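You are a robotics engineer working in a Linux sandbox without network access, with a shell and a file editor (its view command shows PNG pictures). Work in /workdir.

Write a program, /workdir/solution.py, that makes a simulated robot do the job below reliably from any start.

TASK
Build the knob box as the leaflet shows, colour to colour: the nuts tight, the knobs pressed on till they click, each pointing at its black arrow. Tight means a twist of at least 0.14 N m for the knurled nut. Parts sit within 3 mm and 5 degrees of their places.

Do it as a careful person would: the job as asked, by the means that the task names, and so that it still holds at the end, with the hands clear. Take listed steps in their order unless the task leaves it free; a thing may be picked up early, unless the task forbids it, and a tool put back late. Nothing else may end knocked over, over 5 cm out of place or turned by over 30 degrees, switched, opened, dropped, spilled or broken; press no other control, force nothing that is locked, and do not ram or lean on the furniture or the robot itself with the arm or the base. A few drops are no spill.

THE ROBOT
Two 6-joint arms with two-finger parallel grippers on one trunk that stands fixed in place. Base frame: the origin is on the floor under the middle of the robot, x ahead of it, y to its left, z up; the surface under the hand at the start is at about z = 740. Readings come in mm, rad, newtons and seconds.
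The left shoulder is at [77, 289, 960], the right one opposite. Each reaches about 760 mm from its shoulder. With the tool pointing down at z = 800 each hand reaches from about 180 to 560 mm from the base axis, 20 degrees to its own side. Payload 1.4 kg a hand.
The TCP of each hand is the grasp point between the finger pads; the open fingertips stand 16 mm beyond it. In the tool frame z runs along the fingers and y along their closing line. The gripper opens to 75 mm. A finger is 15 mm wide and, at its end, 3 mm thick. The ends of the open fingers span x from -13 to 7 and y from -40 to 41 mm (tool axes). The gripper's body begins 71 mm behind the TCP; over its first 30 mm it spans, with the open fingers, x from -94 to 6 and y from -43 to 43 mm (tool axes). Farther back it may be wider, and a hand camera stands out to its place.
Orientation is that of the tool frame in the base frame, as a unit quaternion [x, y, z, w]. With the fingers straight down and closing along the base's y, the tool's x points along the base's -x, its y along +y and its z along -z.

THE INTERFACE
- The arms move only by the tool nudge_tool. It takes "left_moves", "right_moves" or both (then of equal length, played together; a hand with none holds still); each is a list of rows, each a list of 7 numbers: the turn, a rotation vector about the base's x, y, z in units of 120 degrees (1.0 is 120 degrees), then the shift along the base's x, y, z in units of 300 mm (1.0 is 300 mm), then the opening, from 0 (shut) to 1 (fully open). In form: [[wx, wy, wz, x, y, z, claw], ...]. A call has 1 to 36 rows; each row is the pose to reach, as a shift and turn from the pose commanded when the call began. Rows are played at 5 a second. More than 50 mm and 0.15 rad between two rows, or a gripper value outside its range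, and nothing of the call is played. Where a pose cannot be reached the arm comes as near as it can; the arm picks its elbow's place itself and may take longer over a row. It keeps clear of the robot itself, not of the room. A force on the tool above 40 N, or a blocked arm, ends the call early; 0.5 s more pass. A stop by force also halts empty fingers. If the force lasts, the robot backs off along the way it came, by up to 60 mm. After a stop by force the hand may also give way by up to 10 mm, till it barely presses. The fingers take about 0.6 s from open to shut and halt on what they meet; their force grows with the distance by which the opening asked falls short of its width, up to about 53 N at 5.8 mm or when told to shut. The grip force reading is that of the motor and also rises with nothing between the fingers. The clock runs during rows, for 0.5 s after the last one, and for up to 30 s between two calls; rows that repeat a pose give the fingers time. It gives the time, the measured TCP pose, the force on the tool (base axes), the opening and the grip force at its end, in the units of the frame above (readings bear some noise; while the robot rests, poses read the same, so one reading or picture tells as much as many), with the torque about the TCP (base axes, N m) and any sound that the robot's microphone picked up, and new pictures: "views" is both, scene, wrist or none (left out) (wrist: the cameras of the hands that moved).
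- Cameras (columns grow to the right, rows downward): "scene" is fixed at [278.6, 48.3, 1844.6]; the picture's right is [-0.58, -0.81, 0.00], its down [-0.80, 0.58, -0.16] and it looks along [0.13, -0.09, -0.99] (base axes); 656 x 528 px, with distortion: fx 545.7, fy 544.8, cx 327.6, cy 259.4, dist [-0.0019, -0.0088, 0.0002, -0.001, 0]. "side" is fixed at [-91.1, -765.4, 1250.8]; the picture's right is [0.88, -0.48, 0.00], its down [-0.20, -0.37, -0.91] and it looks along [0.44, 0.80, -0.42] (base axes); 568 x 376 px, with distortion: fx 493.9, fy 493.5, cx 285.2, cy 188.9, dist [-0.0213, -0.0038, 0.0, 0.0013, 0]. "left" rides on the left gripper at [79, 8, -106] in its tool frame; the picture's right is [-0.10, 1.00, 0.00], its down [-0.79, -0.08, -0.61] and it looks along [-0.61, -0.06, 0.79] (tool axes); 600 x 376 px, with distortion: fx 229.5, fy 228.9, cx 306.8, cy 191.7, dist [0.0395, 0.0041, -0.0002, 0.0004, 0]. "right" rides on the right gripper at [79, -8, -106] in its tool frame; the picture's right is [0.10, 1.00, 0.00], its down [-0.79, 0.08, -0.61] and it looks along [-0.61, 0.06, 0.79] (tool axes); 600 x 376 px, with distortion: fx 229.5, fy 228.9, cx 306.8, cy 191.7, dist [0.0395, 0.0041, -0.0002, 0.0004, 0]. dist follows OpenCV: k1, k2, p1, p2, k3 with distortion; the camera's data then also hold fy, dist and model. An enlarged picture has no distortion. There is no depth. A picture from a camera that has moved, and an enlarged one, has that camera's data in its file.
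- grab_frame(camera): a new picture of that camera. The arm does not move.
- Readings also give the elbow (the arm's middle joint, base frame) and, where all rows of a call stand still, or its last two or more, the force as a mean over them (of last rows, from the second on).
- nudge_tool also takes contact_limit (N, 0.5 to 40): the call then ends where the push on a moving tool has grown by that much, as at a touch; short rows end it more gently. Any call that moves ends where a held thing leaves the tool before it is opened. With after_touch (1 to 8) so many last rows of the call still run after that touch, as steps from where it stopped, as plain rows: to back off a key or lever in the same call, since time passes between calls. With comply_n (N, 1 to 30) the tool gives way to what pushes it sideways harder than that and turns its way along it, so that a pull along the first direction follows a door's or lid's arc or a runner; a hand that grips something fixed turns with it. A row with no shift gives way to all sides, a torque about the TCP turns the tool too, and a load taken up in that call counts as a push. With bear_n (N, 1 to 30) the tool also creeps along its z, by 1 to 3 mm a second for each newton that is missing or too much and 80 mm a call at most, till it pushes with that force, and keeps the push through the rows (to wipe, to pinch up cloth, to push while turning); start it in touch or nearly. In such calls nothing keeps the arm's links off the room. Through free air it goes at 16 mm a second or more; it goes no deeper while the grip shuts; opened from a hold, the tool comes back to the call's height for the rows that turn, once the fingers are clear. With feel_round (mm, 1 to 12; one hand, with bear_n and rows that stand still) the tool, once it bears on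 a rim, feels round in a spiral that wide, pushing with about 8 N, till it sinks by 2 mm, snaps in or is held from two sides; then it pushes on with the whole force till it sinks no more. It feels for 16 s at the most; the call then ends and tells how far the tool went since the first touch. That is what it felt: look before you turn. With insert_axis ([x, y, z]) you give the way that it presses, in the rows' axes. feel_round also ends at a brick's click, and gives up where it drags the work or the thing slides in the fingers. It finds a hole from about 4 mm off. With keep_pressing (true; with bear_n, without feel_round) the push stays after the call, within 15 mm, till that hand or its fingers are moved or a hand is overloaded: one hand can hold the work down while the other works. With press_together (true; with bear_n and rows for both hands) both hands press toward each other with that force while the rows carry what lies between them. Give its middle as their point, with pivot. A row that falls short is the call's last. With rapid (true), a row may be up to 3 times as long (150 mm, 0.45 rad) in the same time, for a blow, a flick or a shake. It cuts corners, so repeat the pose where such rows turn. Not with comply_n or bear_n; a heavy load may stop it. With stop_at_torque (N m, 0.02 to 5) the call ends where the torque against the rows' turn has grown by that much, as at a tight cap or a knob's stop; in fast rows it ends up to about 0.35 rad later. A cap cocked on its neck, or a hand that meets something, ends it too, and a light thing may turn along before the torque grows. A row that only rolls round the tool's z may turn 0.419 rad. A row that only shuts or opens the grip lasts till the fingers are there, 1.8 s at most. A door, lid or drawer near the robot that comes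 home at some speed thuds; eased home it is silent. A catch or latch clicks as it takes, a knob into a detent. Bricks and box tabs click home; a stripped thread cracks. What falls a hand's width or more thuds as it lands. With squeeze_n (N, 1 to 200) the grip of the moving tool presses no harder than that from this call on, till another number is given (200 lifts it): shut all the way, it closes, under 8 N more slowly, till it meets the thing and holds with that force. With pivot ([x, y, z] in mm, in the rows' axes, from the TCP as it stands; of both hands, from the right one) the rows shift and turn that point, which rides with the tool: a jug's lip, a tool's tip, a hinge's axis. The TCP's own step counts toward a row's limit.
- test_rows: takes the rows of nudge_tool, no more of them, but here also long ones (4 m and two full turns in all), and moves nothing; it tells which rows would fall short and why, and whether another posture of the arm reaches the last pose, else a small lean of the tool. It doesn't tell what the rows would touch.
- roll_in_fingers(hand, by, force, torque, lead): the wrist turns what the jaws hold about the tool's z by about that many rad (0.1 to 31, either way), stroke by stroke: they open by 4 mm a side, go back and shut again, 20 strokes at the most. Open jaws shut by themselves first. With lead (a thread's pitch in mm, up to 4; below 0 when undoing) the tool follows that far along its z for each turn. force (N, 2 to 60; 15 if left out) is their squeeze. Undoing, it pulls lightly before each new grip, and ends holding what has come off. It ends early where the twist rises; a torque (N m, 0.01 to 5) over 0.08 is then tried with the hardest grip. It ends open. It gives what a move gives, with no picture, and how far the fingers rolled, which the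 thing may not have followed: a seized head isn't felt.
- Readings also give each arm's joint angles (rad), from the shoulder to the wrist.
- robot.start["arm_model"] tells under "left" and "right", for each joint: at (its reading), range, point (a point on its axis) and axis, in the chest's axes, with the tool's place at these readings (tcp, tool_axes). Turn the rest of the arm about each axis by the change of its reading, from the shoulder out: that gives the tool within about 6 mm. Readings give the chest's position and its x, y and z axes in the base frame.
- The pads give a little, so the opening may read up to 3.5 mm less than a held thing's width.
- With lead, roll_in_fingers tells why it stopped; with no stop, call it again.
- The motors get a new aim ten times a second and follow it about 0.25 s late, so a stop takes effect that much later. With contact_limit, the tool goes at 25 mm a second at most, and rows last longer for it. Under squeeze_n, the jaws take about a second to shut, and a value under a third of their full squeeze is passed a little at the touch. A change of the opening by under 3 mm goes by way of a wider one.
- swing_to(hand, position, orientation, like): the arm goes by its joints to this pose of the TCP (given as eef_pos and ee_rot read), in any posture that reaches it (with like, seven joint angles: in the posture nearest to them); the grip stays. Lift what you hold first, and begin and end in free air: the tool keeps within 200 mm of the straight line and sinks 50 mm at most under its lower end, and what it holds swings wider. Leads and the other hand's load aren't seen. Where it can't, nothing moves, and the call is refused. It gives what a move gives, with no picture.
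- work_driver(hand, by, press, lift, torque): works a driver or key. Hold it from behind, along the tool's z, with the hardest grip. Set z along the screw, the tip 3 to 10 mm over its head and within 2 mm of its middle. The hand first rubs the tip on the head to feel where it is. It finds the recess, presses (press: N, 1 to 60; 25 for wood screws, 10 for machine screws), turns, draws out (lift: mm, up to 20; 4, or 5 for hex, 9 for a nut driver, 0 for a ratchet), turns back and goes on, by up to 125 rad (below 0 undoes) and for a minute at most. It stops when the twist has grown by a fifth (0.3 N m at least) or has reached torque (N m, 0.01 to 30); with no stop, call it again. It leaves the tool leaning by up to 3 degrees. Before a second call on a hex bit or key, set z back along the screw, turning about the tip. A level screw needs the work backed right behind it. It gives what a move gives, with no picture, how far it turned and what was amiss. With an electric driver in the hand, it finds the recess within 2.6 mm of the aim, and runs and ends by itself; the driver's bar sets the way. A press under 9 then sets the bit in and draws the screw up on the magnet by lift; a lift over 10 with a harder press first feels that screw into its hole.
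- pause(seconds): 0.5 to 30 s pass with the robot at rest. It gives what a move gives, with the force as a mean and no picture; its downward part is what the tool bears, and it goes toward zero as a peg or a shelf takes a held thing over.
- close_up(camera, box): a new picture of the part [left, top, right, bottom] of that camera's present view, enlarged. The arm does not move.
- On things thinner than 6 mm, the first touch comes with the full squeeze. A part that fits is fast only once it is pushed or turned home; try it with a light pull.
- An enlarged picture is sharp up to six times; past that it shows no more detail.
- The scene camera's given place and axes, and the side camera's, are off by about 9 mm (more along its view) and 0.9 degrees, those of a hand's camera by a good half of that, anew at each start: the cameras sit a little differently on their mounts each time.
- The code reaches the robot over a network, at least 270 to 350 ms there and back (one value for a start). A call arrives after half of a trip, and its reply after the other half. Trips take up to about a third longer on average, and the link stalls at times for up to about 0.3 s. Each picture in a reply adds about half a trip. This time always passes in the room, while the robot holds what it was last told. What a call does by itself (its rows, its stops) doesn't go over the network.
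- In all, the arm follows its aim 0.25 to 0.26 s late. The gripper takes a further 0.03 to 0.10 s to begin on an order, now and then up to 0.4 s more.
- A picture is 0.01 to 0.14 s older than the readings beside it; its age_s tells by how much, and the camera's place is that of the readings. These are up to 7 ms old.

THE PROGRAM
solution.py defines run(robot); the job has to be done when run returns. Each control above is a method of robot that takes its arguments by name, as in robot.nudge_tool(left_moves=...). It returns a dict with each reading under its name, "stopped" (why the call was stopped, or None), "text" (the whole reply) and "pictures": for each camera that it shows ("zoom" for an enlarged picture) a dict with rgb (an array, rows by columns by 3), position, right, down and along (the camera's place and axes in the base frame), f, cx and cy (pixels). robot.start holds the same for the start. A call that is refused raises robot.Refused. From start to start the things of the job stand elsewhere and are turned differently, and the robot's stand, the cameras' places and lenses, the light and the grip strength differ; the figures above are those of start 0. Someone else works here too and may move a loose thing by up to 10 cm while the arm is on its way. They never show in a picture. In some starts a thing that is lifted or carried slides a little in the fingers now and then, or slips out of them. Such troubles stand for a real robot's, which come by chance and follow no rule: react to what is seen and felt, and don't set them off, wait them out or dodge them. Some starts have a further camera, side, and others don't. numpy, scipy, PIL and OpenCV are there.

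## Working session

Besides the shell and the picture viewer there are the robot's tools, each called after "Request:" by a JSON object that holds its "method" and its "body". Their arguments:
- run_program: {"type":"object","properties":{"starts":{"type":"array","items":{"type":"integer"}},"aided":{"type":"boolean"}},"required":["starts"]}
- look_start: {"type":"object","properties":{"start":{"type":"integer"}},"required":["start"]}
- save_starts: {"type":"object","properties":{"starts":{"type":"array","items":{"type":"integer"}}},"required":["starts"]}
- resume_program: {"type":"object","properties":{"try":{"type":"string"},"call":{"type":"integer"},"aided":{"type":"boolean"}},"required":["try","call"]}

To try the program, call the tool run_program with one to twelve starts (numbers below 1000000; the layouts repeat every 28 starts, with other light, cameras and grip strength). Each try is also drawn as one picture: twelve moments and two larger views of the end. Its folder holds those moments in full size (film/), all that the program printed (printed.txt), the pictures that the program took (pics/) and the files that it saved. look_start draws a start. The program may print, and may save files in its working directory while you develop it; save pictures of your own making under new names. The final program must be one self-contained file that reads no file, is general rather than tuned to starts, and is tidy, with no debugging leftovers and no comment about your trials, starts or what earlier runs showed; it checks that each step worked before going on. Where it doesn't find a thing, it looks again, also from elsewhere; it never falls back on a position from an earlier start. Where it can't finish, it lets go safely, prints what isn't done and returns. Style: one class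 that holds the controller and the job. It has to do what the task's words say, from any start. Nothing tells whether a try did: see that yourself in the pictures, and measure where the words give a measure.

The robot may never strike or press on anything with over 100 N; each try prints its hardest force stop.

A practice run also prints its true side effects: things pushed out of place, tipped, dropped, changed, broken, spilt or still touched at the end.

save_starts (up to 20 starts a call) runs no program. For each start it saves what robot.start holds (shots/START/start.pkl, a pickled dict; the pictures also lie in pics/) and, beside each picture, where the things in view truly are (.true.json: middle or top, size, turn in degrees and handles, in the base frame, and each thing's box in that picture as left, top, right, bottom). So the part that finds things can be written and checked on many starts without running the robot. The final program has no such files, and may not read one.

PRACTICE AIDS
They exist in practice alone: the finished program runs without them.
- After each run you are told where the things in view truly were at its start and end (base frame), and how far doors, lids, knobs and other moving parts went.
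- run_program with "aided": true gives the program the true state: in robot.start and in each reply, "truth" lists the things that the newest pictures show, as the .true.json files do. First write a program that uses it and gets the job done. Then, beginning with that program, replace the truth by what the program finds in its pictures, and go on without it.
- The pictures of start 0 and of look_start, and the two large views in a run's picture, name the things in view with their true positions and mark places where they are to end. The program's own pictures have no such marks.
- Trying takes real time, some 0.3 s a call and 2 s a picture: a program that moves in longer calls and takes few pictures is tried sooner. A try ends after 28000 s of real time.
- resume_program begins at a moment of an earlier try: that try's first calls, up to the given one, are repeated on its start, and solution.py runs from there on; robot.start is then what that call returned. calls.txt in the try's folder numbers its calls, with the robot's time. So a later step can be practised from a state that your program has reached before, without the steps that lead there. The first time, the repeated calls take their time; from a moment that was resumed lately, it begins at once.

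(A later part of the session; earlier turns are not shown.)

```bash
cd /workdir && cat src/g_see.py src/g_survey.py src/h_plan.py
```

```text
    # ------------------------------------------------------------- seeing

    def zoom(self, eye, box):
        """An enlarged view of a box, given in shares of the whole picture."""
        box = np.round(box * np.tile(eye.size, 2)).astype(int)
        reply = self.robot.close_up(camera=eye.name, box=box.tolist())
        self.listen(reply)
        view = view_of(reply['pictures']['zoom'], eye.tool @ eye.mount)
        if eye is not self.scene:
            view.hidden = np.zeros(view.size[::-1], np.uint8)
            bodies = [apply(eye.tool, finger_outline(eye.width, side))
                      for side in (-1, 1)]
            if self.other(eye).load:
                bodies.append(apply(self.other(eye).tool, np.vstack([
                    hand_corners(OPEN), *product((-94, 40), (-43, 43), [-150])])))
            for corners in bodies:
                hull = cv2.convexHull(project(view, corners).astype(np.int32))
                cv2.fillConvexPoly(view.hidden, hull, 255)
                cv2.polylines(view.hidden, [hull], True, 255, 9)
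        return view

    def shoot(self, eye, points, margin):
        """An enlarged view of the points and of so many mm round them."""
        wide = Record(camera=eye.tool @ eye.mount, f=eye.f, centre=eye.centre)
        pad = margin * (wide.camera[:3, 0] + wide.camera[:3, 1])
        low = np.clip(project(wide, points - pad).min(axis=0) / eye.size, 0, 1)
        high = np.clip(project(wide, points + pad).max(axis=0) / eye.size, 0, 1)
        half = np.clip((high - low).max(), 1 / 6, 1) / 2
        middle = np.clip((low + high) / 2, half, 1 - half)
        return self.zoom(eye, np.r_[middle - half, middle + half])

    def covers(self, part, point=None):
        """The other parts that may hide some of this one."""
        point = part.pose[:3, 3] if point is None else point
        return [(p.form, p.pose) for p in self.parts
                if p is not part and p.pose is not None
                and norm(p.pose[:3, 3] - point)
                < p.form.reach + part.form.reach + 40]

    def scattered(self, part, distance, angle, count):
        """The part's pose, and random poses round it."""
        steps = self.random.normal(size=(count, 6))
        steps *= np.repeat([distance, angle * DEG], 3)
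        return [part.pose] + [moved(part.pose, step) for step in steps]

    # -------------------------------------------------------- calibration

    def add_sighting(self, eye, mark, found):
        """Keeps a fit for the calibration; mark None means the fingers."""
        spread = inv(found.weight) + np.diag([0.02] * 3 + [1e-6] * 3)
        if eye is not self.scene and mark is not None:
            sway = jacobian_of(eye.chain, eye.joints, found.pose[:3, 3])
            spread += 0.002 ** 2 * sway @ sway.T
        eye.sightings.append(Record(
            joints=eye.joints, mark=mark,
            seen=inv(eye.tool @ eye.mount) @ found.pose,
            weight=inv(np.linalg.cholesky(spread))))

    def misses_of(self, eye):
        """How far a camera's sightings are off; outliers count less."""
        if not eye.sightings:
            return []
        joints, marks, seen, weights = zip(
            *((s.joints, s.mark, s.seen, s.weight) for s in eye.sightings))
        tools = (np.array([eye.tool] * len(marks)) if eye is self.scene
                 else forward(eye.chain, joints))
        goals = [mark.pose if mark else tool for mark, tool in zip(marks, tools)]
        misses = weights @ gap(tools @ eye.mount @ seen, np.array(goals))[..., None]
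        sizes = norm(misses, axis=1, keepdims=True)
        return (misses / (1 + (sizes / 5) ** 2) ** 0.25).ravel()

    def adjust(self):
        """Finds the arms' offsets and the cameras' places that explain all
        sightings. The marks are level things of known height."""
        spreads = np.array(
            [np.array([1, 1, 1, 3, 2.5, 2.5]) * DEG] * 2
            + [[15, 8, 5, 1, 1, 3]] * 2 + [[3.5] * 3 + [0.35 * DEG] * 3] * 2
            + [[8] * 3 + [0.6 * DEG] * 3]
            + [[50, 50, 0.3, 0.002, 0.002, 0.2]] * len(self.marks))

        def misses(values):
            steps = values.reshape(-1, 6) * spreads
            for arm, offsets, shifts in zip(self.arms, steps, steps[2:]):
                arm.chain.at = arm.nominal.at - offsets
                arm.chain.foot = arm.nominal.foot + shifts[:3]
                arm.chain.wrist = arm.nominal.wrist + shifts[3:]
                arm.tool = forward(arm.chain, arm.joints)
            for eye, step in zip(self.eyes, steps[4:]):
                eye.mount = moved(eye.given, step)
            for mark, step in zip(self.marks, steps[7:]):
                mark.pose = moved(mark.given, step)
            return np.concatenate([values, *map(self.misses_of, self.eyes)])

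        misses(least_squares(misses, np.zeros(spreads.size), method='lm',
                             ftol=1e-3).x)

    def vantages(self, arm, point, distances):
        """Postures, in free air, in which the hand's camera sees a point."""
        count = 1500
        lean, side, roll, distance = self.random.uniform(
            (-15 * DEG, -30 * DEG, -100 * DEG, distances[0]),
            (55 * DEG, 30 * DEG, 100 * DEG, distances[1]), (count, 4)).T
        way = point - arm.chain.foot
        tools = np.tile(np.eye(4), (count, 1, 1))
        tools[:, :3, :3] = (
            rot(Z * np.arctan2(way[1], way[0])) @ DOWN @ rot(np.outer(-lean, Y))
            @ rot(np.outer(side, X)) @ rot(np.outer(roll, Z)))
        sight = tools[:, :3, :3] @ rot(-Y * 15 * DEG) @ Z
        tools[:, :3, 3] = (point - distance[:, None] * sight
                           - tools[:, :3, :3] @ arm.mount[:3, 3])
        postures, margins = inverse(arm.chain, tools)
        return postures[(margins > 0.2) & (sight[:, 2] < -0.6)
                        & self.has_room(arm, tools, CRUISE + 20)]

    def has_room(self, arm, tools, lowest):
        """Whether the hand stays over a height, within the work area and
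        clear of the robot's stand."""
        points = np.vstack([hand_corners(40), WRIST_BALL])
        x, y, z = np.moveaxis(tools[..., :3, :3] @ points.T
                              + tools[..., :3, 3:], -2, 0)
        stand = np.hypot(np.maximum(x - STAND[0], 0), np.maximum(z - STAND[1], 0))
        middle = self.board.pose[:3, 3]
        return ((z.min(axis=-1) > lowest) & (stand[..., -1] > 78)
                & ((stand > 14) & (x > 80) & (x < middle[0] + 190)
                   & (y * arm.side > -260)
                   & (np.abs(y - middle[1]) < 530)).all(axis=-1))

    def sight_fingers(self, arm):
        form = fingers_form(arm.width)
        view = self.shoot(arm, apply(arm.tool, form.edges[:, :3]), 4)
        view.hidden = None
        guesses = [pose(position=depth * view.camera[:3, 2]) @ arm.tool
                   for depth in (0, -5, 5, -10, 10)]
        found = find(view, form, guesses, 12, slack=(5, 0.004))
        if found.score > 0.7:
            self.add_sighting(arm, None, found)
        return found.score > 0.7

    def scene_fit(self, part):
        """A large part as the scene camera sees it, with the arms away."""
        for arm in self.arms:
            self.park(arm)
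        view = self.shoot(self.scene, apply(part.pose, part.form.skin), 25)
        return find(view, part.form, self.scattered(part, 5, 1, 12), 30)

    def calibrate(self, part, count):
        """Shows a level part to all cameras. If it moves meanwhile, its
        sightings are thrown away."""
        if part.pose is None:
            raise RuntimeError(f'the {part.name} is not found')
        before = self.scene_fit(part)
        if not is_good(before):
            raise RuntimeError(f'the {part.name} is not where it was')
        seen = inv(self.scene.mount) @ before.pose
        part.pose = self.grounded(part, levelled(before.pose), self.scene.mount)
        mark = Record(given=part.pose, pose=part.pose)
        self.marks.append(mark)
        self.add_sighting(self.scene, mark, before)
        try:
            for arm in self.arms:
                self.sight_mark(arm, part, mark, count)
            after = self.scene_fit(part)
            if not (is_good(after)
                    and is_near(after.pose, self.scene.mount @ seen, 6, 4)):
                raise RuntimeError(f'the {part.name} has moved')
        except RuntimeError:
            for eye in self.eyes:
                eye.sightings = [s for s in eye.sightings if s.mark is not mark]
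            self.adjust()
            raise

    def sight_mark(self, arm, part, mark, count):
        """Looks at a part with a hand's camera in so many postures."""
        self.park(self.other(arm))
        postures = self.vantages(arm, part.pose[:3, 3], (240, 330))
        for _ in range(count):
            own = arm.sightings
            used = [s.joints for s in own if s.mark is mark]
            apart = norm(postures[:, None] - (used or [postures.mean(0)]),
                         axis=2).min(axis=1)
            choice = apart.argmax() if used else apart.argmin()
            self.travel(arm, forward(arm.chain, postures[choice]), 40)
            postures = postures[norm(postures - postures[choice], axis=1) > 0.2]
            if sum(s.mark is None for s in own) < 2:
                self.sight_fingers(arm)
            doubt = 1 / (1 + 0.4 * sum(s.mark is not None for s in own))
            view = self.shoot(arm, apply(part.pose, part.form.skin), 45 * doubt)
            found = find(view, part.form, self.scattered(
                part, 12 * doubt, 3 * doubt, int(60 * doubt)), 60 * doubt,
                self.covers(part), (25, 0.12))
            if is_good(found):
                self.add_sighting(arm, mark, found)
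                self.adjust()
                part.pose = mark.pose

    # ------------------------------------------------------------- survey

    def grounded(self, part, frame, camera):
        """The pose, moved along the line of sight to where the part rests."""
        sight = frame[:3, 3] - camera[:3, 3]
        for _ in range(2 * (self.board.pose is not None)):
            hover = self.hover_of(part, frame)
            frame = shift(*sight * -hover / sight[2]) @ frame
        return frame

    def find_board(self):
        """Finds the board under the panel, and so levels the scene camera."""
        self.survey([self.panel])
        if self.panel.pose is None:
            raise RuntimeError('the panel is not found')
        mark = Record(pose=levelled(self.panel.pose) @ shift(*-RAILS, 0))
        mark.pose[2, 3], mark.given = TABLE, mark.pose
        found = find(self.zoom(self.scene, np.array([0, 0, 1, 1])),
                     self.board.form, self.scattered(mark, 10, 1, 30), 120,
                     slack=(30, 0.03))
        if found.score < 0.4:
            raise RuntimeError('the board is not found')
        self.marks.append(mark)
        self.add_sighting(self.scene, mark, found)
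        self.adjust()
        mark.form, mark.name, self.board = self.board.form, 'board', mark

    def search_large(self, eye, plan, wanted):
        for row in colour_rows(plan):
            if not missing(wanted):
                return
            view = self.shoot(eye, apply(row, self.panel.form.skin), 25)
            found, part = max(((find(view, part.form, [
                row @ turn(Z * yaw * DEG) @ shift(*-part.form.middle)
                for yaw in np.arange(-9, 10, 1.5)], 25, slack=(30, 0.1)), part)
                for part in (self.case, self.panel)
                if part is self.case or not part.built),
                key=lambda pair: merit(pair[0]))
            if is_good(found) and part.pose is None:
                part.pose = self.grounded(part, found.pose, view.camera)
                if self.case.pose is None and self.covers_case(part.pose):
                    self.case.pose = self.case.last

    def covers_case(self, frame):
        """Whether the panel in that pose lies on the case as last seen."""
        return self.case.last is not None and is_near(frame, self.case.last, 70, 45)

    def identify(self, view, point, parts, sure):
        """Gives the best fit of any of these small parts near a point, and
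        claims it if its merit is sure enough."""
        if not self.panel.built and self.room_round(point[None]) < 6:
            # The marks in the empty pockets pass for nuts and knobs.
            parts = [part for part in parts if part.kind == 'pot']
        disc = project(view, point + self.random.normal(0, 11, (900, 3)))
        sorts = {p.kind if p.kind == 'nut' else p.name: p for p in parts
                 if p.kind == 'nut'
                 or sample(paint_map(view, p.colour), disc).mean() > 0.003}
        tried = [(Record(score=0, match=0), None)]
        for upright in (True, False):
            tried += [(find_part(view, p, lying_at(p, point, upright), 18,
                                 self.covers(p, point)), p)
                      for p in sorts.values()]
            # From straight above, a pot's top passes for a nut or a knob.
            found, part = max(tried, key=lambda t: (
                merit(t[0]) > 1.3 and t[1].kind == 'pot', merit(t[0])))
            if merit(found) > SURE + 0.15:
                break
        view.slopes, view.paints = {}, {}
        found.part, found.point = part, point
        if is_good(found):
            found.pose = self.grounded(part, found.pose, view.camera)
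            if merit(found) > sure:
                self.claim(part, found.pose)
        return found

    def is_vacant(self, point, margin):
        """Whether no small part is known to be at a point."""
        return self.room_round(point[None], [self.case, self.panel]) > margin and all(
            norm(point[:2] - self.seat_of(pot)[:2, 3]) > 12
            for pot in self.pots if pot.built and self.case.pose is not None)

    def claim(self, part, frame):
        if self.is_vacant(apply(frame, part.form.middle), 3):
            part.pose = frame

    def search_small(self, eye, plan, wanted):
        """Enlarges the spots of the plan. Gives the fits, the best first."""
        points = [point for point in spots(plan) if self.is_vacant(point, 6)
                  and apply(inv(self.board.pose), point)[1] < 135]
        views, finds = [], []
        for point in sorted(points[:len(missing(wanted)) + 20],
                            key=lambda point: self.room_round(point[None]) < 6):
            if missing(wanted) and self.is_vacant(point, 6):
                views.append(next(
                    (v for v in views if in_sight(v, point + CROSS, []).all()),
                    None) or self.shoot(eye, point + CROSS, 10))
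                finds.append(self.identify(views[-1], point, missing(wanted), SURE))
        return sorted(finds, key=merit, reverse=True)

    def inspect(self, leads, wanted, finds):
        """Takes a hand's camera to the best of the unsure fits, and adds what
        it sees there to the finds."""
        leads = [lead.point for lead in leads
                 if merit(lead) > 0.9 and self.is_vacant(lead.point, 6)
                 and abs(apply(inv(self.board.pose), lead.point)[0]) < 450
                 and all(norm(lead.point - f.point) > 15 for f in finds)]
        for point in leads[:len(missing(wanted)) + 2]:
            arm = self.arms[int(point[1] < 0)]
            postures = self.vantages(arm, point, (200, 260))
            if missing(wanted) and len(postures) and self.is_vacant(point, 6):
                tools = forward(arm.chain, postures)
                slants = unit((tools @ arm.mount)[:, :3, 3] - point)[:, 2]
                self.park(self.other(arm))
                self.travel(arm, tools[np.argmin(
                    np.abs(slants - 0.87) + np.abs(postures[:, 5]) / 10)], OPEN)
                finds.append(self.identify(self.shoot(arm, point + CROSS, 20),
                                           point, missing(wanted), SURE - 0.15))

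    def survey(self, wanted):
        """Finds loose parts anew. What the scene camera misses is sought
        with the arms elsewhere, and with the hands' cameras."""
        for part in wanted:
            if part.pose is not None:
                part.pose, part.last = None, part.pose
        small, finds = list(filter(is_small, wanted)), []
        for outward, eye in [(0, self.scene), (-180, self.scene),
                             *product((-180, 0), self.arms)]:
            if not missing(wanted):
                break
            for arm in self.arms:
                self.park(arm, outward)
            plan = plan_of([self.zoom(eye, np.r_[x, y, x + 0.52, y + 0.52])
                            for x, y in product((0, 0.48), repeat=2)])
            self.search_large(eye, plan, [p for p in wanted if not is_small(p)])
            if missing(small):
                self.inspect(self.search_small(eye, plan, small), small, finds)
        for found in sorted(filter(is_good, finds), key=merit, reverse=True):
            for part in missing(small):
                if merit(found) + found.tint > 1.4 and (
                        part is found.part
                        or part.kind == found.part.kind == 'nut'):
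                    self.claim(part, found.pose)

    # ----------------------------------------------------------- planning

    def seat_of(self, part):
        """Where a part belongs, as the case stands now."""
        return self.case.pose @ shift(*part.seat)

    def floor(self, points, border=0):
        """The height of the table or the board under each point."""
        local = np.abs(apply(inv(self.board.pose), points)[..., :2])
        inside = (local < self.board.form.high[0, :2] + border).all(axis=-1)
        return np.where(inside, BOARD_TOP, TABLE)

    def hover_of(self, part, frame):
        """How far a part in that pose is over what would bear it."""
        place = apply(inv(self.board.pose), frame[:3, 3])[:2]
        if part is self.panel and (np.abs(place - RAILS) < (50, 38)).all():
            return frame[2, 3] - RAIL_TOP
        if part is self.panel and self.covers_case(frame):
            return 0
        skin = apply(frame, part.form.skin)
        for large, top in ((self.panel, 3), (self.case, 12 + 14 * self.panel.built)):
            if is_small(part) and large.pose is not None:
                local = apply(inv(large.pose), skin)
                if (np.abs(local.mean(axis=0)) < large.form.high[0])[:2].all():
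                    return local[:, 2].min() - top
        return (skin[:, 2] - self.floor(skin)).min()

    def room_round(self, points, ignored=()):
        """The least distance from the points to any part."""
        return min([40] + [
            distance_to(p.form, p.pose, points) for p in self.parts
            if p.pose is not None and not any(p is q for q in ignored)])

    def reach_costs(self, part, frames):
        """What it costs to hold a part so: by its pose, arm and grasp."""
        grasps = grasps_of(part)
        tools = np.array(frames)[:, None] @ np.array([g.tool for g in grasps])
        lean = np.arccos(np.clip(-tools[..., 2, 2], -1, 1))
        base = (np.array([g.cost for g in grasps]) + (lean / 0.6) ** 2
                + 10 * np.maximum(tools[..., 2, 0], 0) ** 2)
        lowest = (tools[..., 2, :3] @ hand_corners(grasps[0].opening).T
                  + tools[..., 2, 3:]).min(axis=-1)
        feet = [[apply(f, part.form.skin)[:, 2].min()] for f in frames]
        base[lowest - feet < -10 * (part.kind == 'panel')] += 40
        costs = []
        for arm in self.arms:
            joints, margin = inverse(arm.chain, tools)
            margin = np.minimum(margin, inverse(arm.chain, lifted(tools, 70))[1])
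            cost = (base + 0.2 / np.clip(margin, 0.01, 0.5)
                    + (joints[..., 5] / 2) ** 2 + (joints[..., 0] / 2) ** 2)
            costs.append(np.where(
                (margin > 0.06) & self.has_room(arm, tools, 0), cost, np.inf))
        return np.stack(costs, axis=1)

    def crowd_costs(self, part, frame, costs):
        """Those costs, with what the hand would come near at that pose."""
        hover = np.clip(self.hover_of(part, frame), -6, 0)
        near = [(p.form, p.pose) for p in self.parts
                if p is not part and p.pose is not None
                and norm(p.pose[:3, 3] - frame[:3, 3]) < p.form.reach + 200]
        for index, grasp in enumerate(grasps_of(part)):
            if np.isinf(costs[:, index]).all():
                continue
            skin, shut = (apply(frame @ grasp.tool, hand_skin(width))
                          for width in (grasp.opening, grasp.width + 2.5))
            room = 0
            if ((skin[:, 2] - self.floor(skin)).min() > hover
                    and distance_to(part.form, frame, shut) > 0.8):
                room = min([40] + [distance_to(*n, skin) for n in near])
            costs[:, index] += 40 / room ** 2 if room > 1 else np.inf
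        return costs

    def free_places(self, part, attitude, wish, count):
        """Level, free places for a part, the nearest to a wish first."""
        grid = np.array(list(product(range(-100, 101, 20), range(-160, 161, 20))))
        places = []
        for offset in sorted(grid, key=norm):
            frame = pose(attitude, (*(wish + offset), 0))
            frame = lifted(frame, -self.hover_of(part, frame))
            skin = apply(frame, part.form.skin)
            if (self.floor(skin, 20).max() == self.floor(skin, -20).min()
                    and skin[:, 0].min() > 190
                    and self.room_round(skin, [part]) > 35
                    and (part is self.case
                         or distance_to(self.case.form, SITE, skin) > 39)):
                places.append(frame)
                if len(places) == count:
                    break
        return places

    def stages_for(self, part):
        """Poses in which a part can be put down to be gripped anew. One that
        lies over may be let go aslant, to drop onto its face or side."""
        spins = [turn(Z * yaw * DEG) for yaw in range(0, 360, 30)]
        if part is self.panel:
            return []
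        if part is self.case:
            return [place for spin in spins for place in self.free_places(
                part, spin[:3, :3], SITE[:2, 3], 1)]
        tilt, hinge = tilt_of(part.pose), unit(np.cross(part.pose[:3, 2], Z))
        attitudes = [np.eye(3)]
        if lies_over(part):
            attitudes = [rot(hinge * (tilt - rest * DEG)) @ part.pose[:3, :3]
                         for rest in (30, 90, 118)]
        stages = [place @ spin @ pose(attitude)
                  for wish in np.array([(330, -220), (330, 220), (250, 0)])
                  for place in self.free_places(part, np.eye(3), wish, 1)
                  for spin in spins for attitude in attitudes]
        return [lifted(s, -self.hover_of(part, s)) for s in stages]

    def plan(self, part, goals, favourite=None):
        """The first move on the cheapest way of a part to one of the goals,
        or, with none, to any stage where it comes to stand upright.

        The way may lead over stages, where the part is gripped anew.
        """
        frames = [*goals, *self.stages_for(part)]
        costs, grasps = self.reach_costs(part, frames), grasps_of(part)
        low, high = LEANS[part.kind]
        release = 8 * (part.kind in ('nut', 'panel'))
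        for goal, cost in zip(goals, costs):
            cost[:, [not low <= g.lean <= high for g in grasps]] = np.inf
            self.crowd_costs(part, lifted(goal, release), cost)
        costs = costs.reshape(len(frames), -1)
        ends = [i < len(goals) if goals else tilt_of(frame) < 45 * DEG
                for i, frame in enumerate(frames)]
        rest = np.where(ends, 0, np.inf)
        for _ in range(4):
            onward = (costs + rest[:, None]).min(axis=0)
            rest = np.minimum(rest, (costs + onward).min(axis=1) + 4)
        total = onward + self.crowd_costs(
            part, part.pose, self.reach_costs(part, [part.pose])[0]).ravel()
        if favourite:
            total -= 1.5 * (np.arange(len(total)) == favourite.index)
        index = total.argmin()
        if np.isinf(total[index]):
            raise RuntimeError(f'no hand can get at the {part.name}')
        stop = (costs[:, index] + rest).argmin()
        return Record(index=index, arm=self.arms[index // len(grasps)],
                      grasp=grasps[index % len(grasps)], goal=frames[stop],
                      final=ends[stop])
```

```bash
cd /workdir && cat src/i_job.py src/j_build.py src/k_job.py; cat dev/harness.py dev/full.py dev/short.py
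```

```text
    # ----------------------------------------------------------- handling

    def look(self, eye, part, search=12, loose=False):
        """Finds a part near where it is thought to be. A loose one may also
        lie another way round."""
        view = self.shoot(eye, apply(part.pose, part.form.skin), search + 4)
        covers, middle = self.covers(part), apply(part.pose, part.form.middle)
        rounds = [self.scattered(part, 2, 1, 4),
                  self.scattered(part, 6, 8 if is_small(part) else 4, 30)]
        if loose and is_small(part):
            rounds[0] += lying_at(part, middle, True)
            rounds.append(lying_at(part, middle, False))
        finds = []
        for guesses in rounds:
            finds.append(find_part(view, part, guesses, search, covers))
            if merit(finds[-1]) > SURE:
                break
        found = max(finds, key=merit)
        if loose and part.kind == 'knob':
            flipped = found.pose @ shift(0, 0, 18) @ turn(X * np.pi)
            found = max(found, find_part(view, part, [flipped], 3, covers),
                        key=merit)
        if is_good(found):
            flat = loose and tilt_of(found.pose) < 3 * DEG
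            part.pose = levelled(found.pose) if flat else found.pose
        return is_good(found)

    def look_at_box(self, eye, part):
        """Finds the box anew, as seen round the place of a part."""
        view = self.shoot(eye, apply(self.seat_of(part), part.form.skin),
                          15 if part is self.panel else 60)
        found = find(view, self.case.form, self.scattered(self.case, 2, 0.7, 6),
                     15, self.covers(self.case))
        if (not is_good(found) and (found.score < 0.62 or found.count < 200)
                or tilt_of(found.pose) > 6 * DEG):
            raise RuntimeError('the box is not where it was')
        self.case.pose = (levelled(found.pose @ shift(*part.seat))
                          @ shift(*-part.seat))

    def add_to_box(self, part):
        """From now on the part counts as a piece of the case's shape."""
        part.built, part.pose = True, None
        self.case.form = joined([self.case.form, part.form],
                                [np.zeros(3), part.seat])

    def check_hold(self, arm, eye):
        """Finds how the part in a hand sits between the fingers."""
        part = arm.load
        for angle in (0, 20, -20):
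            part.pose = (arm.tool @ shift(0, 0, TIP) @ turn(Y * angle * DEG)
                         @ shift(0, 0, -TIP) @ arm.hold)
            if self.look(eye, part, 10):
                arm.hold = inv(arm.tool) @ part.pose
                return
        raise RuntimeError(f'the {part.name} is not seen in the fingers')

    def pick(self, part, goals):
        """Picks a part up so that it can get to one of the goals."""
        move = None
        for _ in range(5):
            looked, move = move, self.plan(part, goals, move)
            arm, tool = move.arm, part.pose @ move.grasp.tool
            if looked and is_near(arm.tool, lifted(tool, 45), 12, 12):
                break
            self.park(self.other(arm))
            self.travel(arm, lifted(tool, 45), max(move.grasp.opening, 45))
            if not self.look(arm, part, 25, loose=True):
                raise RuntimeError(f'the {part.name} is not where it was')
        else:
            raise RuntimeError(f'the {part.name} looks different each time')
        self.seize(arm, part, move.grasp)
        return move

    def seize(self, arm, part, grasp):
        tool = part.pose @ grasp.tool
        arm.opening = grasp.opening
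        self.follow(arm, straight(arm.tool, lifted(tool, 35))
                    + straight(lifted(tool, 35), lifted(tool, grasp.touch)))
        if grasp.touch and (part.kind != 'nut' or tilt_of(part.pose) < 10 * DEG):
            if part.kind == 'pot' and not lies_over(part):
                self.grip(arm, grasp.width + 6)
            tool = lifted(tool, self.lower(arm, tool, beyond=8) - 1)
            if not is_near(arm.tool, tool, 3.5, 5):
                self.follow(arm, straight(arm.tool, tool))
        else:
            self.settle(arm, tool)
        self.grip(arm, 0, 30 if is_small(part) else HARDEST)
        if not -6.5 < arm.width - grasp.width < 2.5:
            raise RuntimeError(f'the fingers shut to {arm.width} mm '
                               f'on the {part.name}')
        arm.load, arm.hold = part, inv(arm.tool) @ part.pose
        arm.origin = arm.tool

    def let_go(self, arm):
        """Opens the fingers a little and takes them away upward."""
        self.relax(arm)
        if arm.load:
            arm.load.pose = arm.tool @ arm.hold
        self.grip(arm, min(arm.width + 18, OPEN))
        arm.load = None
        self.follow(arm, straight(arm.tool, lifted(arm.tool, 40)))

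    def put_down(self, arm, frame):
        part = arm.load
        goal = frame @ inv(arm.hold)
        self.travel(arm, lifted(goal, 25))
        self.follow(arm, straight(arm.tool, lifted(goal, 6)))
        self.lower(arm, goal, beyond=15)
        self.let_go(arm)
        if tilt_of(frame) < 45 * DEG:
            frame = levelled(frame)
        part.pose = lifted(frame, -self.hover_of(part, frame))

    def bring(self, part, goals):
        """Picks a part up, on stages if need be, till it can reach a goal."""
        for _ in range(5):
            move = self.pick(part, goals)
            if move.final:
                return move
            self.put_down(move.arm, move.goal)
        raise RuntimeError(f'the {part.name} cannot be turned as it has to be')

    def relocate(self, part, goals=()):
        """Moves a part to a goal; with none, upright to some free place."""
        move = self.bring(part, goals)
        self.put_down(move.arm, move.goal)

    def pull_nearer(self, part):
        """Sets the fingertips in the panel's two middle holes and pulls it
        along its rails."""
        edge = turn(Z * np.sign(part.pose[0, 1]) * np.pi / 2)
        hook = (shift(0, 3, 2) @ edge @ pose(DOWN) @ turn(-Y * 45 * DEG)
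                @ shift(-6, 0, -TIP))
        arm = max(self.arms, key=lambda a: inverse(a.chain, part.pose @ hook)[1])
        self.park(self.other(arm))
        self.travel(arm, lifted(part.pose @ hook, 45), 53)
        if not self.look(arm, part, 25, loose=True):
            raise RuntimeError(f'the {part.name} is not where it was')
        tool, outward = part.pose @ hook, (levelled(part.pose) @ edge)[:3, 0]
        self.follow(arm, straight(arm.tool, lifted(tool, 5)))
        tool = lifted(tool, self.lower(arm, tool, beyond=8))
        self.follow(arm, [shift(*-way * outward) @ tool
                          for way in range(0, 40, 3)], push=4)
        self.relax(arm)
        part.pose = shift(*-22 * outward) @ part.pose

    def watch(self, arm, worker):
        """Turns a hand's camera on the box, clear of the other's tool."""
        point = self.case.pose[:3, 3] + (0, 50 * arm.side, 35)
        postures = self.vantages(arm, point, (280, 360))
        corners = hand_corners(OPEN)
        rooms = [norm(apply(tool, corners)[:, None] - apply(worker, corners),
                      axis=2).min() for tool in forward(arm.chain, postures)]
        merit = np.minimum(rooms, 110) - 30 * np.abs(postures[:, 5])
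        self.travel(arm, forward(arm.chain, postures[merit.argmax()]), OPEN)

    # ----------------------------------------------------------- building

    def fit_in(self, part):
        """Puts a part in its place; a nut only onto the start of its thread.
        Gives the hand whose camera shows it there."""
        spins = range(0, 360, 60 if part.kind == 'nut' else 360)
        move = self.bring(part, [self.seat_of(part) @ turn(Z * spin * DEG)
                                 for spin in spins])
        arm, eye, (entry, rest) = move.arm, move.arm, ENTRIES[part.kind]
        place = inv(self.case.pose) @ move.goal
        above = lifted(move.goal, entry + 22) @ inv(arm.hold)
        on_shaft = part.kind != 'pot' and norm(gap(part.pose, move.goal)[:2]) < 9
        if part is self.panel:
            eye = self.other(arm)
            self.watch(eye, above)
            self.look_at_box(eye, part)
        if not on_shaft:
            self.travel(arm, above)
        part.placed = True
        goal = self.line_up(arm, eye, place)
        if on_shaft:
            self.follow(arm, straight(arm.tool, lifted(
                goal, arm.tool[2, 3] - goal[2, 3])))
        height = self.lower(arm, goal, entry, beyond=6)
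        for radius in (5, 8, 11, 8, 11, 5, 13, 8, 11):
            if height < rest + 3.5:
                break
            if eye is arm and abs(height - entry) < 3 and radius < 11:
                goal = self.line_up(arm, eye, place, entry)
                above = lifted(goal, entry + 20)
                self.follow(arm, straight(arm.tool, above)
                            + straight(above, lifted(above, -8)))
            else:
                self.wiggle(arm, goal, radius)
            height = self.lower(arm, goal, entry, beyond=6)
        if height > rest + 7:
            raise RuntimeError(f'the {part.name} does not go down')
        if part.kind == 'knob':
            self.press(arm)
        self.let_go(arm)
        return eye

    def line_up(self, arm, eye, place, height=None):
        """Gives the tool's pose that has its load at a place on the box.

        A known height over that place settles how far the load is from the
        camera, which a picture tells least well.
        """
        part = arm.load
        self.check_hold(arm, eye)
        if eye is arm:
            self.look_at_box(eye, part)
        goal = self.case.pose @ place
        if height:
            sight = (part.pose - eye.tool @ eye.mount)[:3, 3]
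            rise = goal[2, 3] + height - part.pose[2, 3]
            arm.hold = inv(arm.tool) @ shift(*sight * rise / sight[2]) @ part.pose
        return goal @ inv(arm.hold)

    def press(self, arm):
        """Presses the knob in the hand on till it clicks."""
        self.grip(arm, 0, HARDEST)
        for push in (10, 20, 30):
            self.follow(arm, [arm.tool] * 5, push)
            if arm.load.clicked:
                return

    def sits_right(self, eye, part, height=0):
        """Whether a part is seen in its place, or up to so much over it."""
        part.pose = lifted(self.seat_of(part), height)
        if part is not self.panel:
            self.look_at_box(eye, part)
        part.pose = seat = lifted(self.seat_of(part), height)
        part.placed = self.look(eye, part)
        if not part.placed:
            raise RuntimeError(f'the {part.name} is not seen in its place')
        middle = shift(*part.form.middle)
        miss = gap(part.pose @ middle, seat @ middle)
        sight = unit(seat[:3, 3] - (eye.tool @ eye.mount)[:3, 3])
        asides = np.cross(miss[:3] + np.linspace(0, height * Z), sight)
        return norm(asides, axis=1).min() < 2.5 and (
            part.kind == 'nut'
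            or norm(miss[3:5]) < 5 * DEG and abs(miss[5]) < 4 * DEG)

    def wrench(self, nut, angle, height):
        """The tool's pose round a nut, its tips so high over the panel."""
        return (self.seat_of(nut) @ pose(rot(Z * angle) @ DOWN, Z * height)
                @ shift(1, 0, -TIP))

    def sweep_for(self, nut):
        """The arm that can turn a nut farthest, from and to which angle."""
        sweeps = []
        for arm in self.arms:
            x, y, _ = apply(inv(self.seat_of(nut)), arm.chain.foot)
            angles = np.arctan2(-y, -x) + np.arange(120, -121, -5) * DEG
            tools = np.array([self.wrench(nut, a, 20) for a in angles])
            free = inverse(arm.chain, tools)[1] > 0.12
            runs = np.split(angles, np.flatnonzero(~free))
            sweeps.append((arm, max(runs, key=len)[1:], np.hypot(x, y)))
        arm, angles, _ = max(sweeps, key=lambda s: len(s[1]) - s[2] / 20)
        if len(angles) < 12:
            raise RuntimeError(f'no hand can turn the {nut.name}')
        return arm, angles[0], angles[-1]

    def twist(self, arm, nut, start, end, height, **options):
        shares = eased(abs(end - start) / 0.13)
        return self.follow(arm, [self.wrench(nut, start + share * (end - start),
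                                             height) for share in shares],
                           **options)

    def tighten(self, nut):
        """Screws a nut down, stroke by stroke. It is tight once a fresh grip
        meets the full twist straight away."""
        if not nut.built:
            self.mount(nut)
        arm, first, last = self.sweep_for(nut)
        self.park(self.other(arm))
        self.travel(arm, self.wrench(nut, first, 40), 32)
        self.look_at_box(arm, nut)
        touch = self.lower(arm, self.wrench(nut, first, 0), 5, 8)
        if abs(touch) > 6:
            raise RuntimeError(f'the fingers do not get round the {nut.name}')
        level, angle, careful = arm.tool[2, 3] + 3.3, first, 0
        for _ in range(int(60 / (first - last)) + 4):
            height = level - self.wrench(nut, angle, 0)[2, 3]
            self.settle(arm, self.wrench(nut, angle, height))
            self.grip(arm, 0, HARDEST)
            if abs(arm.width - 19.5) > 2.5:
                nut.built = False
                raise RuntimeError(f'the fingers missed the {nut.name}')
            gripped, tight = angle, False
            while angle > last + 3 * DEG and not tight:
                if careful:
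                    self.twist(arm, nut, angle, angle - 5 * DEG, height, push=2)
                    careful, angle = careful - 1, angle - 5 * DEG
                elif self.twist(arm, nut, angle, last, height, push=3,
                                stop_at_torque=TIGHT):
                    turned = inv(self.wrench(nut, (first + last) / 2, 0))
                    angle = (first + last) / 2 + yaw_of(arm.tool @ turned)
                    careful = 6
                else:
                    angle = last
                tight = arm.torque[2] > TIGHT
            self.relax(arm)
            self.grip(arm, 30)
            if tight and gripped - angle < 11 * DEG:
                self.let_go(arm)
                if not self.sits_right(arm, nut):
                    raise RuntimeError(f'the {nut.name} is stuck half way')
                return self.add_to_box(nut)
            careful = 6 if tight else careful
            if angle < last + 30 * DEG:
                self.twist(arm, nut, angle, first, height + 1)
                self.look_at_box(arm, nut)
                angle = first
        raise RuntimeError(f'the {nut.name} does not get tight')

    def settle(self, arm, goal):
        """Edges the tool to within about a millimetre of the goal."""
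        for _ in range(5):
            miss = gap(goal, arm.tool)[:3]
            if abs(miss[2]) < 1 and norm(miss[:2]) < 2:
                return
            self.nudge(arm, 0.9 * miss)

    # ------------------------------------------------------------ the job
< truncated lines 324-345 >
....parts[1:]:
            if part.pose is not None and distance_to(
                    self.case.form, SITE, apply(part.pose, part.form.skin)) < 28:
                self.relocate(part)
        self.relocate(self.case, [SITE])

    def prepare_case(self):
        self.site_case()
        self.calibrate(self.case, 3)

    def mount(self, part):
        """Puts a part in its place and makes sure that it sits there. One
        that is found nowhere else is looked for in its place."""
        self.site_case()
        for tries in range(4):
            if part.pose is None or part.placed and not tries:
                eye = self.arms[int(part.seat[0] > 0)]
                self.watch(eye, self.other(eye).tool)
            else:
                if lies_over(part):
                    self.relocate(part)
                if part is self.panel and np.isinf(self.reach_costs(
                        part, [shift(12, 0, 0) @ part.pose])).all():
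                    self.pull_nearer(part)
                eye = self.fit_in(part)
            if part.kind == 'nut':
                if self.sits_right(eye, part, THREAD):
                    part.built, part.pose = True, None
                    return
            elif self.sits_right(eye, part) and (part.clicked
                                                 or part.kind != 'knob'):
                self.add_to_box(part)
                return
        raise RuntimeError(f'the {part.name} does not sit right')

    def withdraw(self):
        """Puts back what the hands hold, and parks them."""
        for arm in sorted(self.arms, key=lambda arm: bool(arm.load)):
            if arm.load:
                self.relax(arm)
            if arm.opening == 0 and arm.width > 3:
                if arm.load:
                    arm.load.placed = False
                    self.travel(arm, lifted(arm.origin, 15))
                    self.lower(arm, arm.origin, 15, 5)
                self.let_go(arm)
            arm.load = None
            self.park(arm)

    def attempt(self, step, *arguments):
        """Does a step. After a mishap it looks round and tries again."""
        for tries in range(TRIES):
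            try:
                if tries:
                    self.withdraw()
                    self.survey_all()
                step(*arguments)
                return True
            except (RuntimeError, self.robot.Refused) as mishap:
                print(f'Mishap: {mishap}')
        return False

    def build(self):
        steps = [('finding the board', self.find_board),
                 ('calibrating', self.calibrate, self.panel, 5),
                 ('finding the parts', self.survey_all),
                 ('standing the case ready', self.prepare_case)]
        steps += [(f'fitting the {part.name}',
                   self.tighten if part.kind == 'nut' else self.mount, part)
                  for part in self.parts[1:]]
        while steps and self.attempt(*steps[0][1:]):
            steps.pop(0)
        left = [step[0] for step in steps]
        if not self.attempt(self.withdraw):
            left.append('parking the hands')
        print('Not done: ' + ', '.join(left) if left else 'The box is built.')


def run(robot):
    KnobBoxBuilder(robot).build()


# ------------------------------------------------------------ dev harness
import pickle, time, os, sys, traceback
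np.set_printoptions(precision=1, suppress=True, linewidth=200)
cv2.setNumThreads(1)
LOG = open('log.txt', 'w')
DEV = Record(calls=0, t=0, truth={}, depth=0, n=0, t0=time.time(), texts=set(), last=None, quiet=False, all={})
def log(*a): print(f'[{DEV.calls} {DEV.t:.0f}]' + ' ' * DEV.depth, *a, file=LOG, flush=True)
def P6(T): return f'{T[:3,3]} yaw{yaw_of(T)/DEG:.1f} tilt{tilt_of(T)/DEG:.1f}'
def G6(a, b): return gap(a, b) / [1, 1, 1, DEG, DEG, DEG]
class Spy:
    def __init__(s, robot):
        s._r = robot; s.start = robot.start; s.Refused = robot.Refused
        s.take(robot.start)
    def take(s, r):
        DEV.t = r.get('t', DEV.t)
        if r.get('truth'): DEV.truth = r['truth']; DEV.all.update({(t['name'], tuple(t['centre'])): t for t in r['truth'] if kind_of(t)})
        DEV.last = r
    def __getattr__(s, name):
        def call(**k):
            if time.time() - DEV.t0 > globals().get('CAP', 1e9): raise TimeoutError('cap')
            try: r = getattr(s._r, name)(**k)
            except s.Refused as e:
                log('REFUSED', name, e); DEV.calls += 1; raise
            DEV.calls += 1; s.take(r)
            if name in ('close_up', 'grab_frame'):
                for l in r['text'].split('\n'):
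                    if any(w in l for w in ('sound', 'click', 'crack', 'thud', 'heard')): log('SOUND', l[:200])
            else:
                notes = [l for l in r['text'].split('\n') if l and not l.startswith(('left_', 'right_', 't:', 'chest', 'left joints', 'right joints', 'truth', 'stops so'))]
                if notes: log('NOTE', name, str(notes)[:500])
            return r
        return call
def overlay(view, form, T, covers, name):
    im = view.rgb.copy()
    e = edges_from(form, apply(inv(T), view.camera[:3, 3])); Pts = apply(T, e[:, :3])
    for u in project(view, Pts[in_sight(view, Pts, [(form, T), *covers])]):
        cv2.circle(im, (int(u[0] * 8), int(u[1] * 8)), 6, (255, 0, 255), -1, cv2.LINE_AA, 3)
    os.makedirs('ov', exist_ok=True); cv2.imwrite(f'ov/{name}.jpg', im[..., ::-1])
_find = find
def find(view, form, guesses, search, covers=(), *a, **k):
    t = time.process_time(); r = _find(view, form, guesses, search, covers, *a, **k); DEV.n += 1
    name = f'{DEV.calls:04d}_{DEV.n:03d}'
    if DEV.quiet: return r
    b = DEV.b; who = {id(p.form): p.name for p in [b.board, *b.parts]}
    log(f'find {name} {who.get(id(form))} s{r.score:.2f} m{r.match:.2f} n{r.count} t{r.tint:.2f} d', G6(r.pose, guesses[0]), P6(r.pose), f'{time.process_time()-t:.1f}s')
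    overlay(view, form, r.pose, covers, name)
    pickle.dump(dict(png=cv2.imencode('.png', view.rgb)[1], camera=view.camera, f=view.f, centre=view.centre, hidden=None if view.hidden is None else cv2.imencode('.png', view.hidden)[1],
        who=who.get(id(form)), guesses=guesses, search=search, covers=[(who.get(id(f)), T) for f, T in covers], a=a, k=k, built=[p.name for p in b.parts[1:] if p.built], pose=r.pose, score=r.score, match=r.match, truth=DEV.truth), open(f'ov/{name}.pkl', 'wb'))
    return r
def trace(name, after=None, quiet=False):
    f = getattr(KnobBoxBuilder, name)
    def g(self, *a, **k):
        args = ' '.join(x.name if hasattr(x, 'name') else f'{x:.4g}' if isinstance(x, (int, float)) else '' for x in a)
        if not quiet: log(name, args)
        DEV.depth += 1
        try: r = f(self, *a, **k)
        except RuntimeError as e:
            if not getattr(e, 'told', 0): log('ERR', name, e); e.told = 1
            raise
        finally: DEV.depth -= 1
        if after: after(self, r, *a, **k)
        return r
    g.__name__ = name; setattr(KnobBoxBuilder, name, g)
def save_state(b, tag):
    d = {k: v for k, v in vars(b).items() if k not in ('robot', 'grasps')}
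    pickle.dump((d, DEV.calls), open(f'state_{DEV.calls}.pkl', 'wb')); log('STATE', tag, f'real {time.time()-DEV.t0:.0f}s cpu {time.process_time():.0f}s')
def load_state(robot, path):
    b = DEV.b = KnobBoxBuilder.__new__(KnobBoxBuilder); d, DEV.calls = pickle.load(open(path, 'rb'))
    vars(b).update(d); b.robot = Spy(robot)
    for p in b.parts:
        f = globals()[p.kind + '_form']; p.form = f(p.colour) if p.kind in ('pot', 'knob') else f()
        vars(p).setdefault('placed', p.built); vars(p).setdefault('last', None)
        p.seat = b.part_of(p.kind, p.form, p.colour).seat
    for p in b.parts[1:]:
        if p.built: b.add_to_box(p)
    for arm in b.arms: vars(arm).setdefault('strain', 0)
    log('resumed at t', robot.start.get('t'))
    return b
trace('calibrate', lambda b, r, *a: log('CAL', [norm(np.reshape(b.misses_of(e), (-1, 6)), axis=1) for e in b.eyes], P6(b.board.pose)), True)
trace('plan', lambda b, r, part, *a: log('plan', part.name, r.arm.name, 'lean', r.grasp.lean, 'w', r.grasp.width, 'final', r.final, P6(r.goal)), True)
trace('travel', lambda b, r, arm, goal, *a: log('travel', arm.name, goal[:3, 3], 'miss', G6(goal, arm.tool)), True)
trace('grip', lambda b, r, arm, *a, **k: log('grip', arm.name, a, arm.width, 'F', arm.force), True)
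_lower = KnobBoxBuilder.lower
def lower(self, arm, goal, *a, **k):
    DEV.goal = goal; DEV.steps = [str(G6(arm.tool, goal)[:3])]
    try: return _lower(self, arm, goal, *a, **k)
    finally:
        log('lower', ' '.join(DEV.steps), 'rot', G6(goal, arm.tool)[3:]); DEV.goal = None
KnobBoxBuilder.lower = lower; DEV.goal = None
trace('nudge', lambda b, r, arm, *a: DEV.steps.append('(%.1f %.1f z%.1f F%.0f)' % (*G6(arm.tool, DEV.goal)[:3], arm.force[2])) if DEV.goal is not None else 0, True)
for _n in ('pick', 'put_down', 'fit_in', 'calibrate', 'tighten', 'press', 'wiggle'): trace(_n)
trace('twist', lambda b, r, arm, nut, a0, a1, h, **k: log('twist %.0f %.0f' % (a0 / DEG, a1 / DEG), r, G6(arm.tool, b.wrench(nut, a1, 0))[:3], 'h %.1f' % h, arm.width, 'F', arm.force, 'T', arm.torque[2]), True)
trace('settle', lambda b, r, arm, goal: log('settle', G6(arm.tool, goal)), True)
trace('sits_right', lambda b, r, eye, part, *a: log('SEAT', part.name, r, G6(part.pose, b.seat_of(part)), true_seat(part)), True)
def true_seat(part):
    c = [t for t in DEV.truth if kind_of(t) == 'case']; ts = [t for t in DEV.truth if kind_of(t) == part.kind]
    if not c or not ts: return ''
    S = truth_poses(dict(c[0], tilt=0))[0] @ shift(*part.seat); t = min(ts, key=lambda t: norm(t['centre'] - S[:3, 3]))
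    return f"TRUE {G6(truth_poses(dict(t, tilt=0))[0], S)[[0, 1, 2, 5]]} tilt {t['tilt']}"
def kind_of(t):
    n = t['name']
    return 'board' if 'board' in n else 'case' if 'case' in n else 'panel' if 'panel' in n else 'pot' if 'potent' in n else 'nut' if 'nut' in n else 'knob' if n.endswith('knob') else None
def truth_poses(t):
    mid = {'board': [0, 0, 8.5], 'case': [0, 0, 11.5], 'panel': [0, 0, 1.5], 'pot': [0, -4.5, 20], 'nut': [0, 0, 4], 'knob': [0, 0, 9]}[kind_of(t)]
    out = []
    for a in (np.arange(0, 360, 15) * DEG if t['tilt'] else [0]):
        z = np.array([np.sin(t['tilt'] * DEG) * np.cos(a), np.sin(t['tilt'] * DEG) * np.sin(a), np.cos(t['tilt'] * DEG)])
        for R in ([swing(Z, z) @ rot(Z * t['yaw'] * DEG)] if t['tilt'] < 60 else [swing(Z, z) @ rot(Z * b) for b in np.arange(12) * 30 * DEG]):
            out.append(pose(R, np.array(t['centre']) - R @ mid))
    return out
def tell_truth(*kinds):
    for t in DEV.truth:
        if kind_of(t) in kinds and (kind_of(t) in ('case', 'panel') or norm(np.array(t['centre']) - DEV.b.case.pose[:3, 3]) < 110): log('TRUE', {k: v for k, v in t.items() if k not in ('box', 'size')})
trace('line_up', lambda b, r, arm, *a: log('line_up', G6(arm.tool, r)), True)
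for _n in ('site_case', 'relocate', 'withdraw', 'watch', 'pull_nearer'): trace(_n)
trace('survey', lambda b, r, *a: log('SURVEY', '; '.join(f'{p.name} ' + ('NONE' if p.pose is None else '%.0f %.0f y%.0f t%.0f' % (*p.pose[:2, 3], yaw_of(p.pose) / DEG, tilt_of(p.pose) / DEG)) for p in a[0])))
_attempt = KnobBoxBuilder.attempt
def attempt(self, step, *a):
    tag = step.__name__ + ' ' + ' '.join(x.name for x in a if hasattr(x, 'name'))
    done = vars(self).setdefault('dev_done', [])
    if tag in done: return True
    if STOP and any(STOP in d for d in done) and 'withdraw' not in tag: return True
    log('STEP', tag); r = _attempt(self, step, *a)
    if r and 'withdraw' not in tag:
        done.append(tag)
        if DEV.last.get('left_eef_pos') is None or 1: self.note(self.robot.pause(seconds=0.5))
        save_state(self, tag)
    return r
KnobBoxBuilder.attempt = attempt
_print = print
def print(*a, **k):
    if 'file' not in k: log('PRINT', *a)
    _print(*a, **k)
_survey = KnobBoxBuilder.survey
def survey(self, wanted):
    DEV.quiet = True; DEV.all = {}; c = DEV.calls
    try: _survey(self, wanted)
    finally: DEV.quiet = False
    out = []
    for t in DEV.all.values():
        ps = [p for p in wanted if p.kind == kind_of(t) and (p.kind == 'nut' or t['name'].startswith(p.colour))]
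        if not ps or kind_of(t) == 'nut' and self.case.pose is not None and any(n.built and norm(self.seat_of(n)[:2, 3] - t['centre'][:2]) < 12 for n in self.nuts): continue
        e = lambda p: 999 if p.pose is None else norm(apply(p.pose, {'pot': [0, -4.5, 20]}.get(p.kind, p.form.middle)) - t['centre'])
        p = min(ps, key=e)
        if e(p) > 16 or abs(tilt_of(p.pose) / DEG - t['tilt']) > 20: out.append(f"BAD {t['name']} {t['centre']} t{t['tilt']} off {e(p):.0f}" + ('' if p.pose is None else f' t{tilt_of(p.pose) / DEG:.0f}'))
        elif t['tilt'] > 10: out.append(f"ok {p.name} {t['centre']} t{t['tilt']}")
    log('CHECK', DEV.calls - c, 'calls', '; '.join(out))
KnobBoxBuilder.survey = survey
def packed(view): return dict(png=cv2.imencode('.png', view.rgb)[1], camera=view.camera, f=view.f, centre=view.centre, hidden=None if view.hidden is None else cv2.imencode('.png', view.hidden)[1])
_zoom = KnobBoxBuilder.zoom
def zoom(self, eye, box):
    v = _zoom(self, eye, box)
    if DEV.quiet:
        os.makedirs('sv', exist_ok=True); pickle.dump(dict(packed(v), eye=eye.name, box=box, truth=DEV.last.get('truth')), open(f'sv/{DEV.calls:04d}.pkl', 'wb'))
    return v
KnobBoxBuilder.zoom = zoom
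class Dropper:
    """Lets the listed parts fall once, somewhere on their way."""
    def __init__(s, robot): s._r = robot; s.rng = np.random.default_rng(int(abs(robot.start['left_eef_pos'][0]) * 10) + SEED); s.left = list(DROPS)
    def __getattr__(s, name): return getattr(s._r, name)
    def nudge_tool(s, **k):
        arm = DEV.b.arms['right_moves' in k]; key = arm.name + '_moves'; rows = k[key]
        if not (arm.load and arm.load.name in s.left and len(rows) > 9 and DEV.travelling): return s._r.nudge_tool(**k)
        s.left.remove(arm.load.name); n = s.rng.integers(4, len(rows) - 1)
        rows = [list(r) for r in rows[:n + 4]]
        for r in rows[n:]: r[6] = min((arm.width + 6) / 75, 1)
        s._r.nudge_tool(**{key: rows}); r = dict(s._r.nudge_tool(**{key: [[0] * 7]}))
        log('DROPPED', arm.load.name, 'row', n, 'of', len(k[key]), r[arm.name + '_eef_pos']); r['stopped'] = 'dropped'; return r
_travel = KnobBoxBuilder.travel
def travel(self, *a):
    DEV.travelling = True
    try: return _travel(self, *a)
    finally: DEV.travelling = False
KnobBoxBuilder.travel = travel; DEV.travelling = False
def run(robot):
    try:
        if robot.start.get('t', 0) > 1:
            b = load_state(robot, RESUME)
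        else: b = DEV.b = KnobBoxBuilder(Spy(robot))
        b.robot = Dropper(b.robot); b.build()
    except Exception: log(traceback.format_exc())
    log('END')
_init = KnobBoxBuilder.__init__
def init(self, robot):
    _init(self, robot); self.dev_done = ['tighten %s nut' % c for c in COLOURS[1:]]
KnobBoxBuilder.__init__ = init
```

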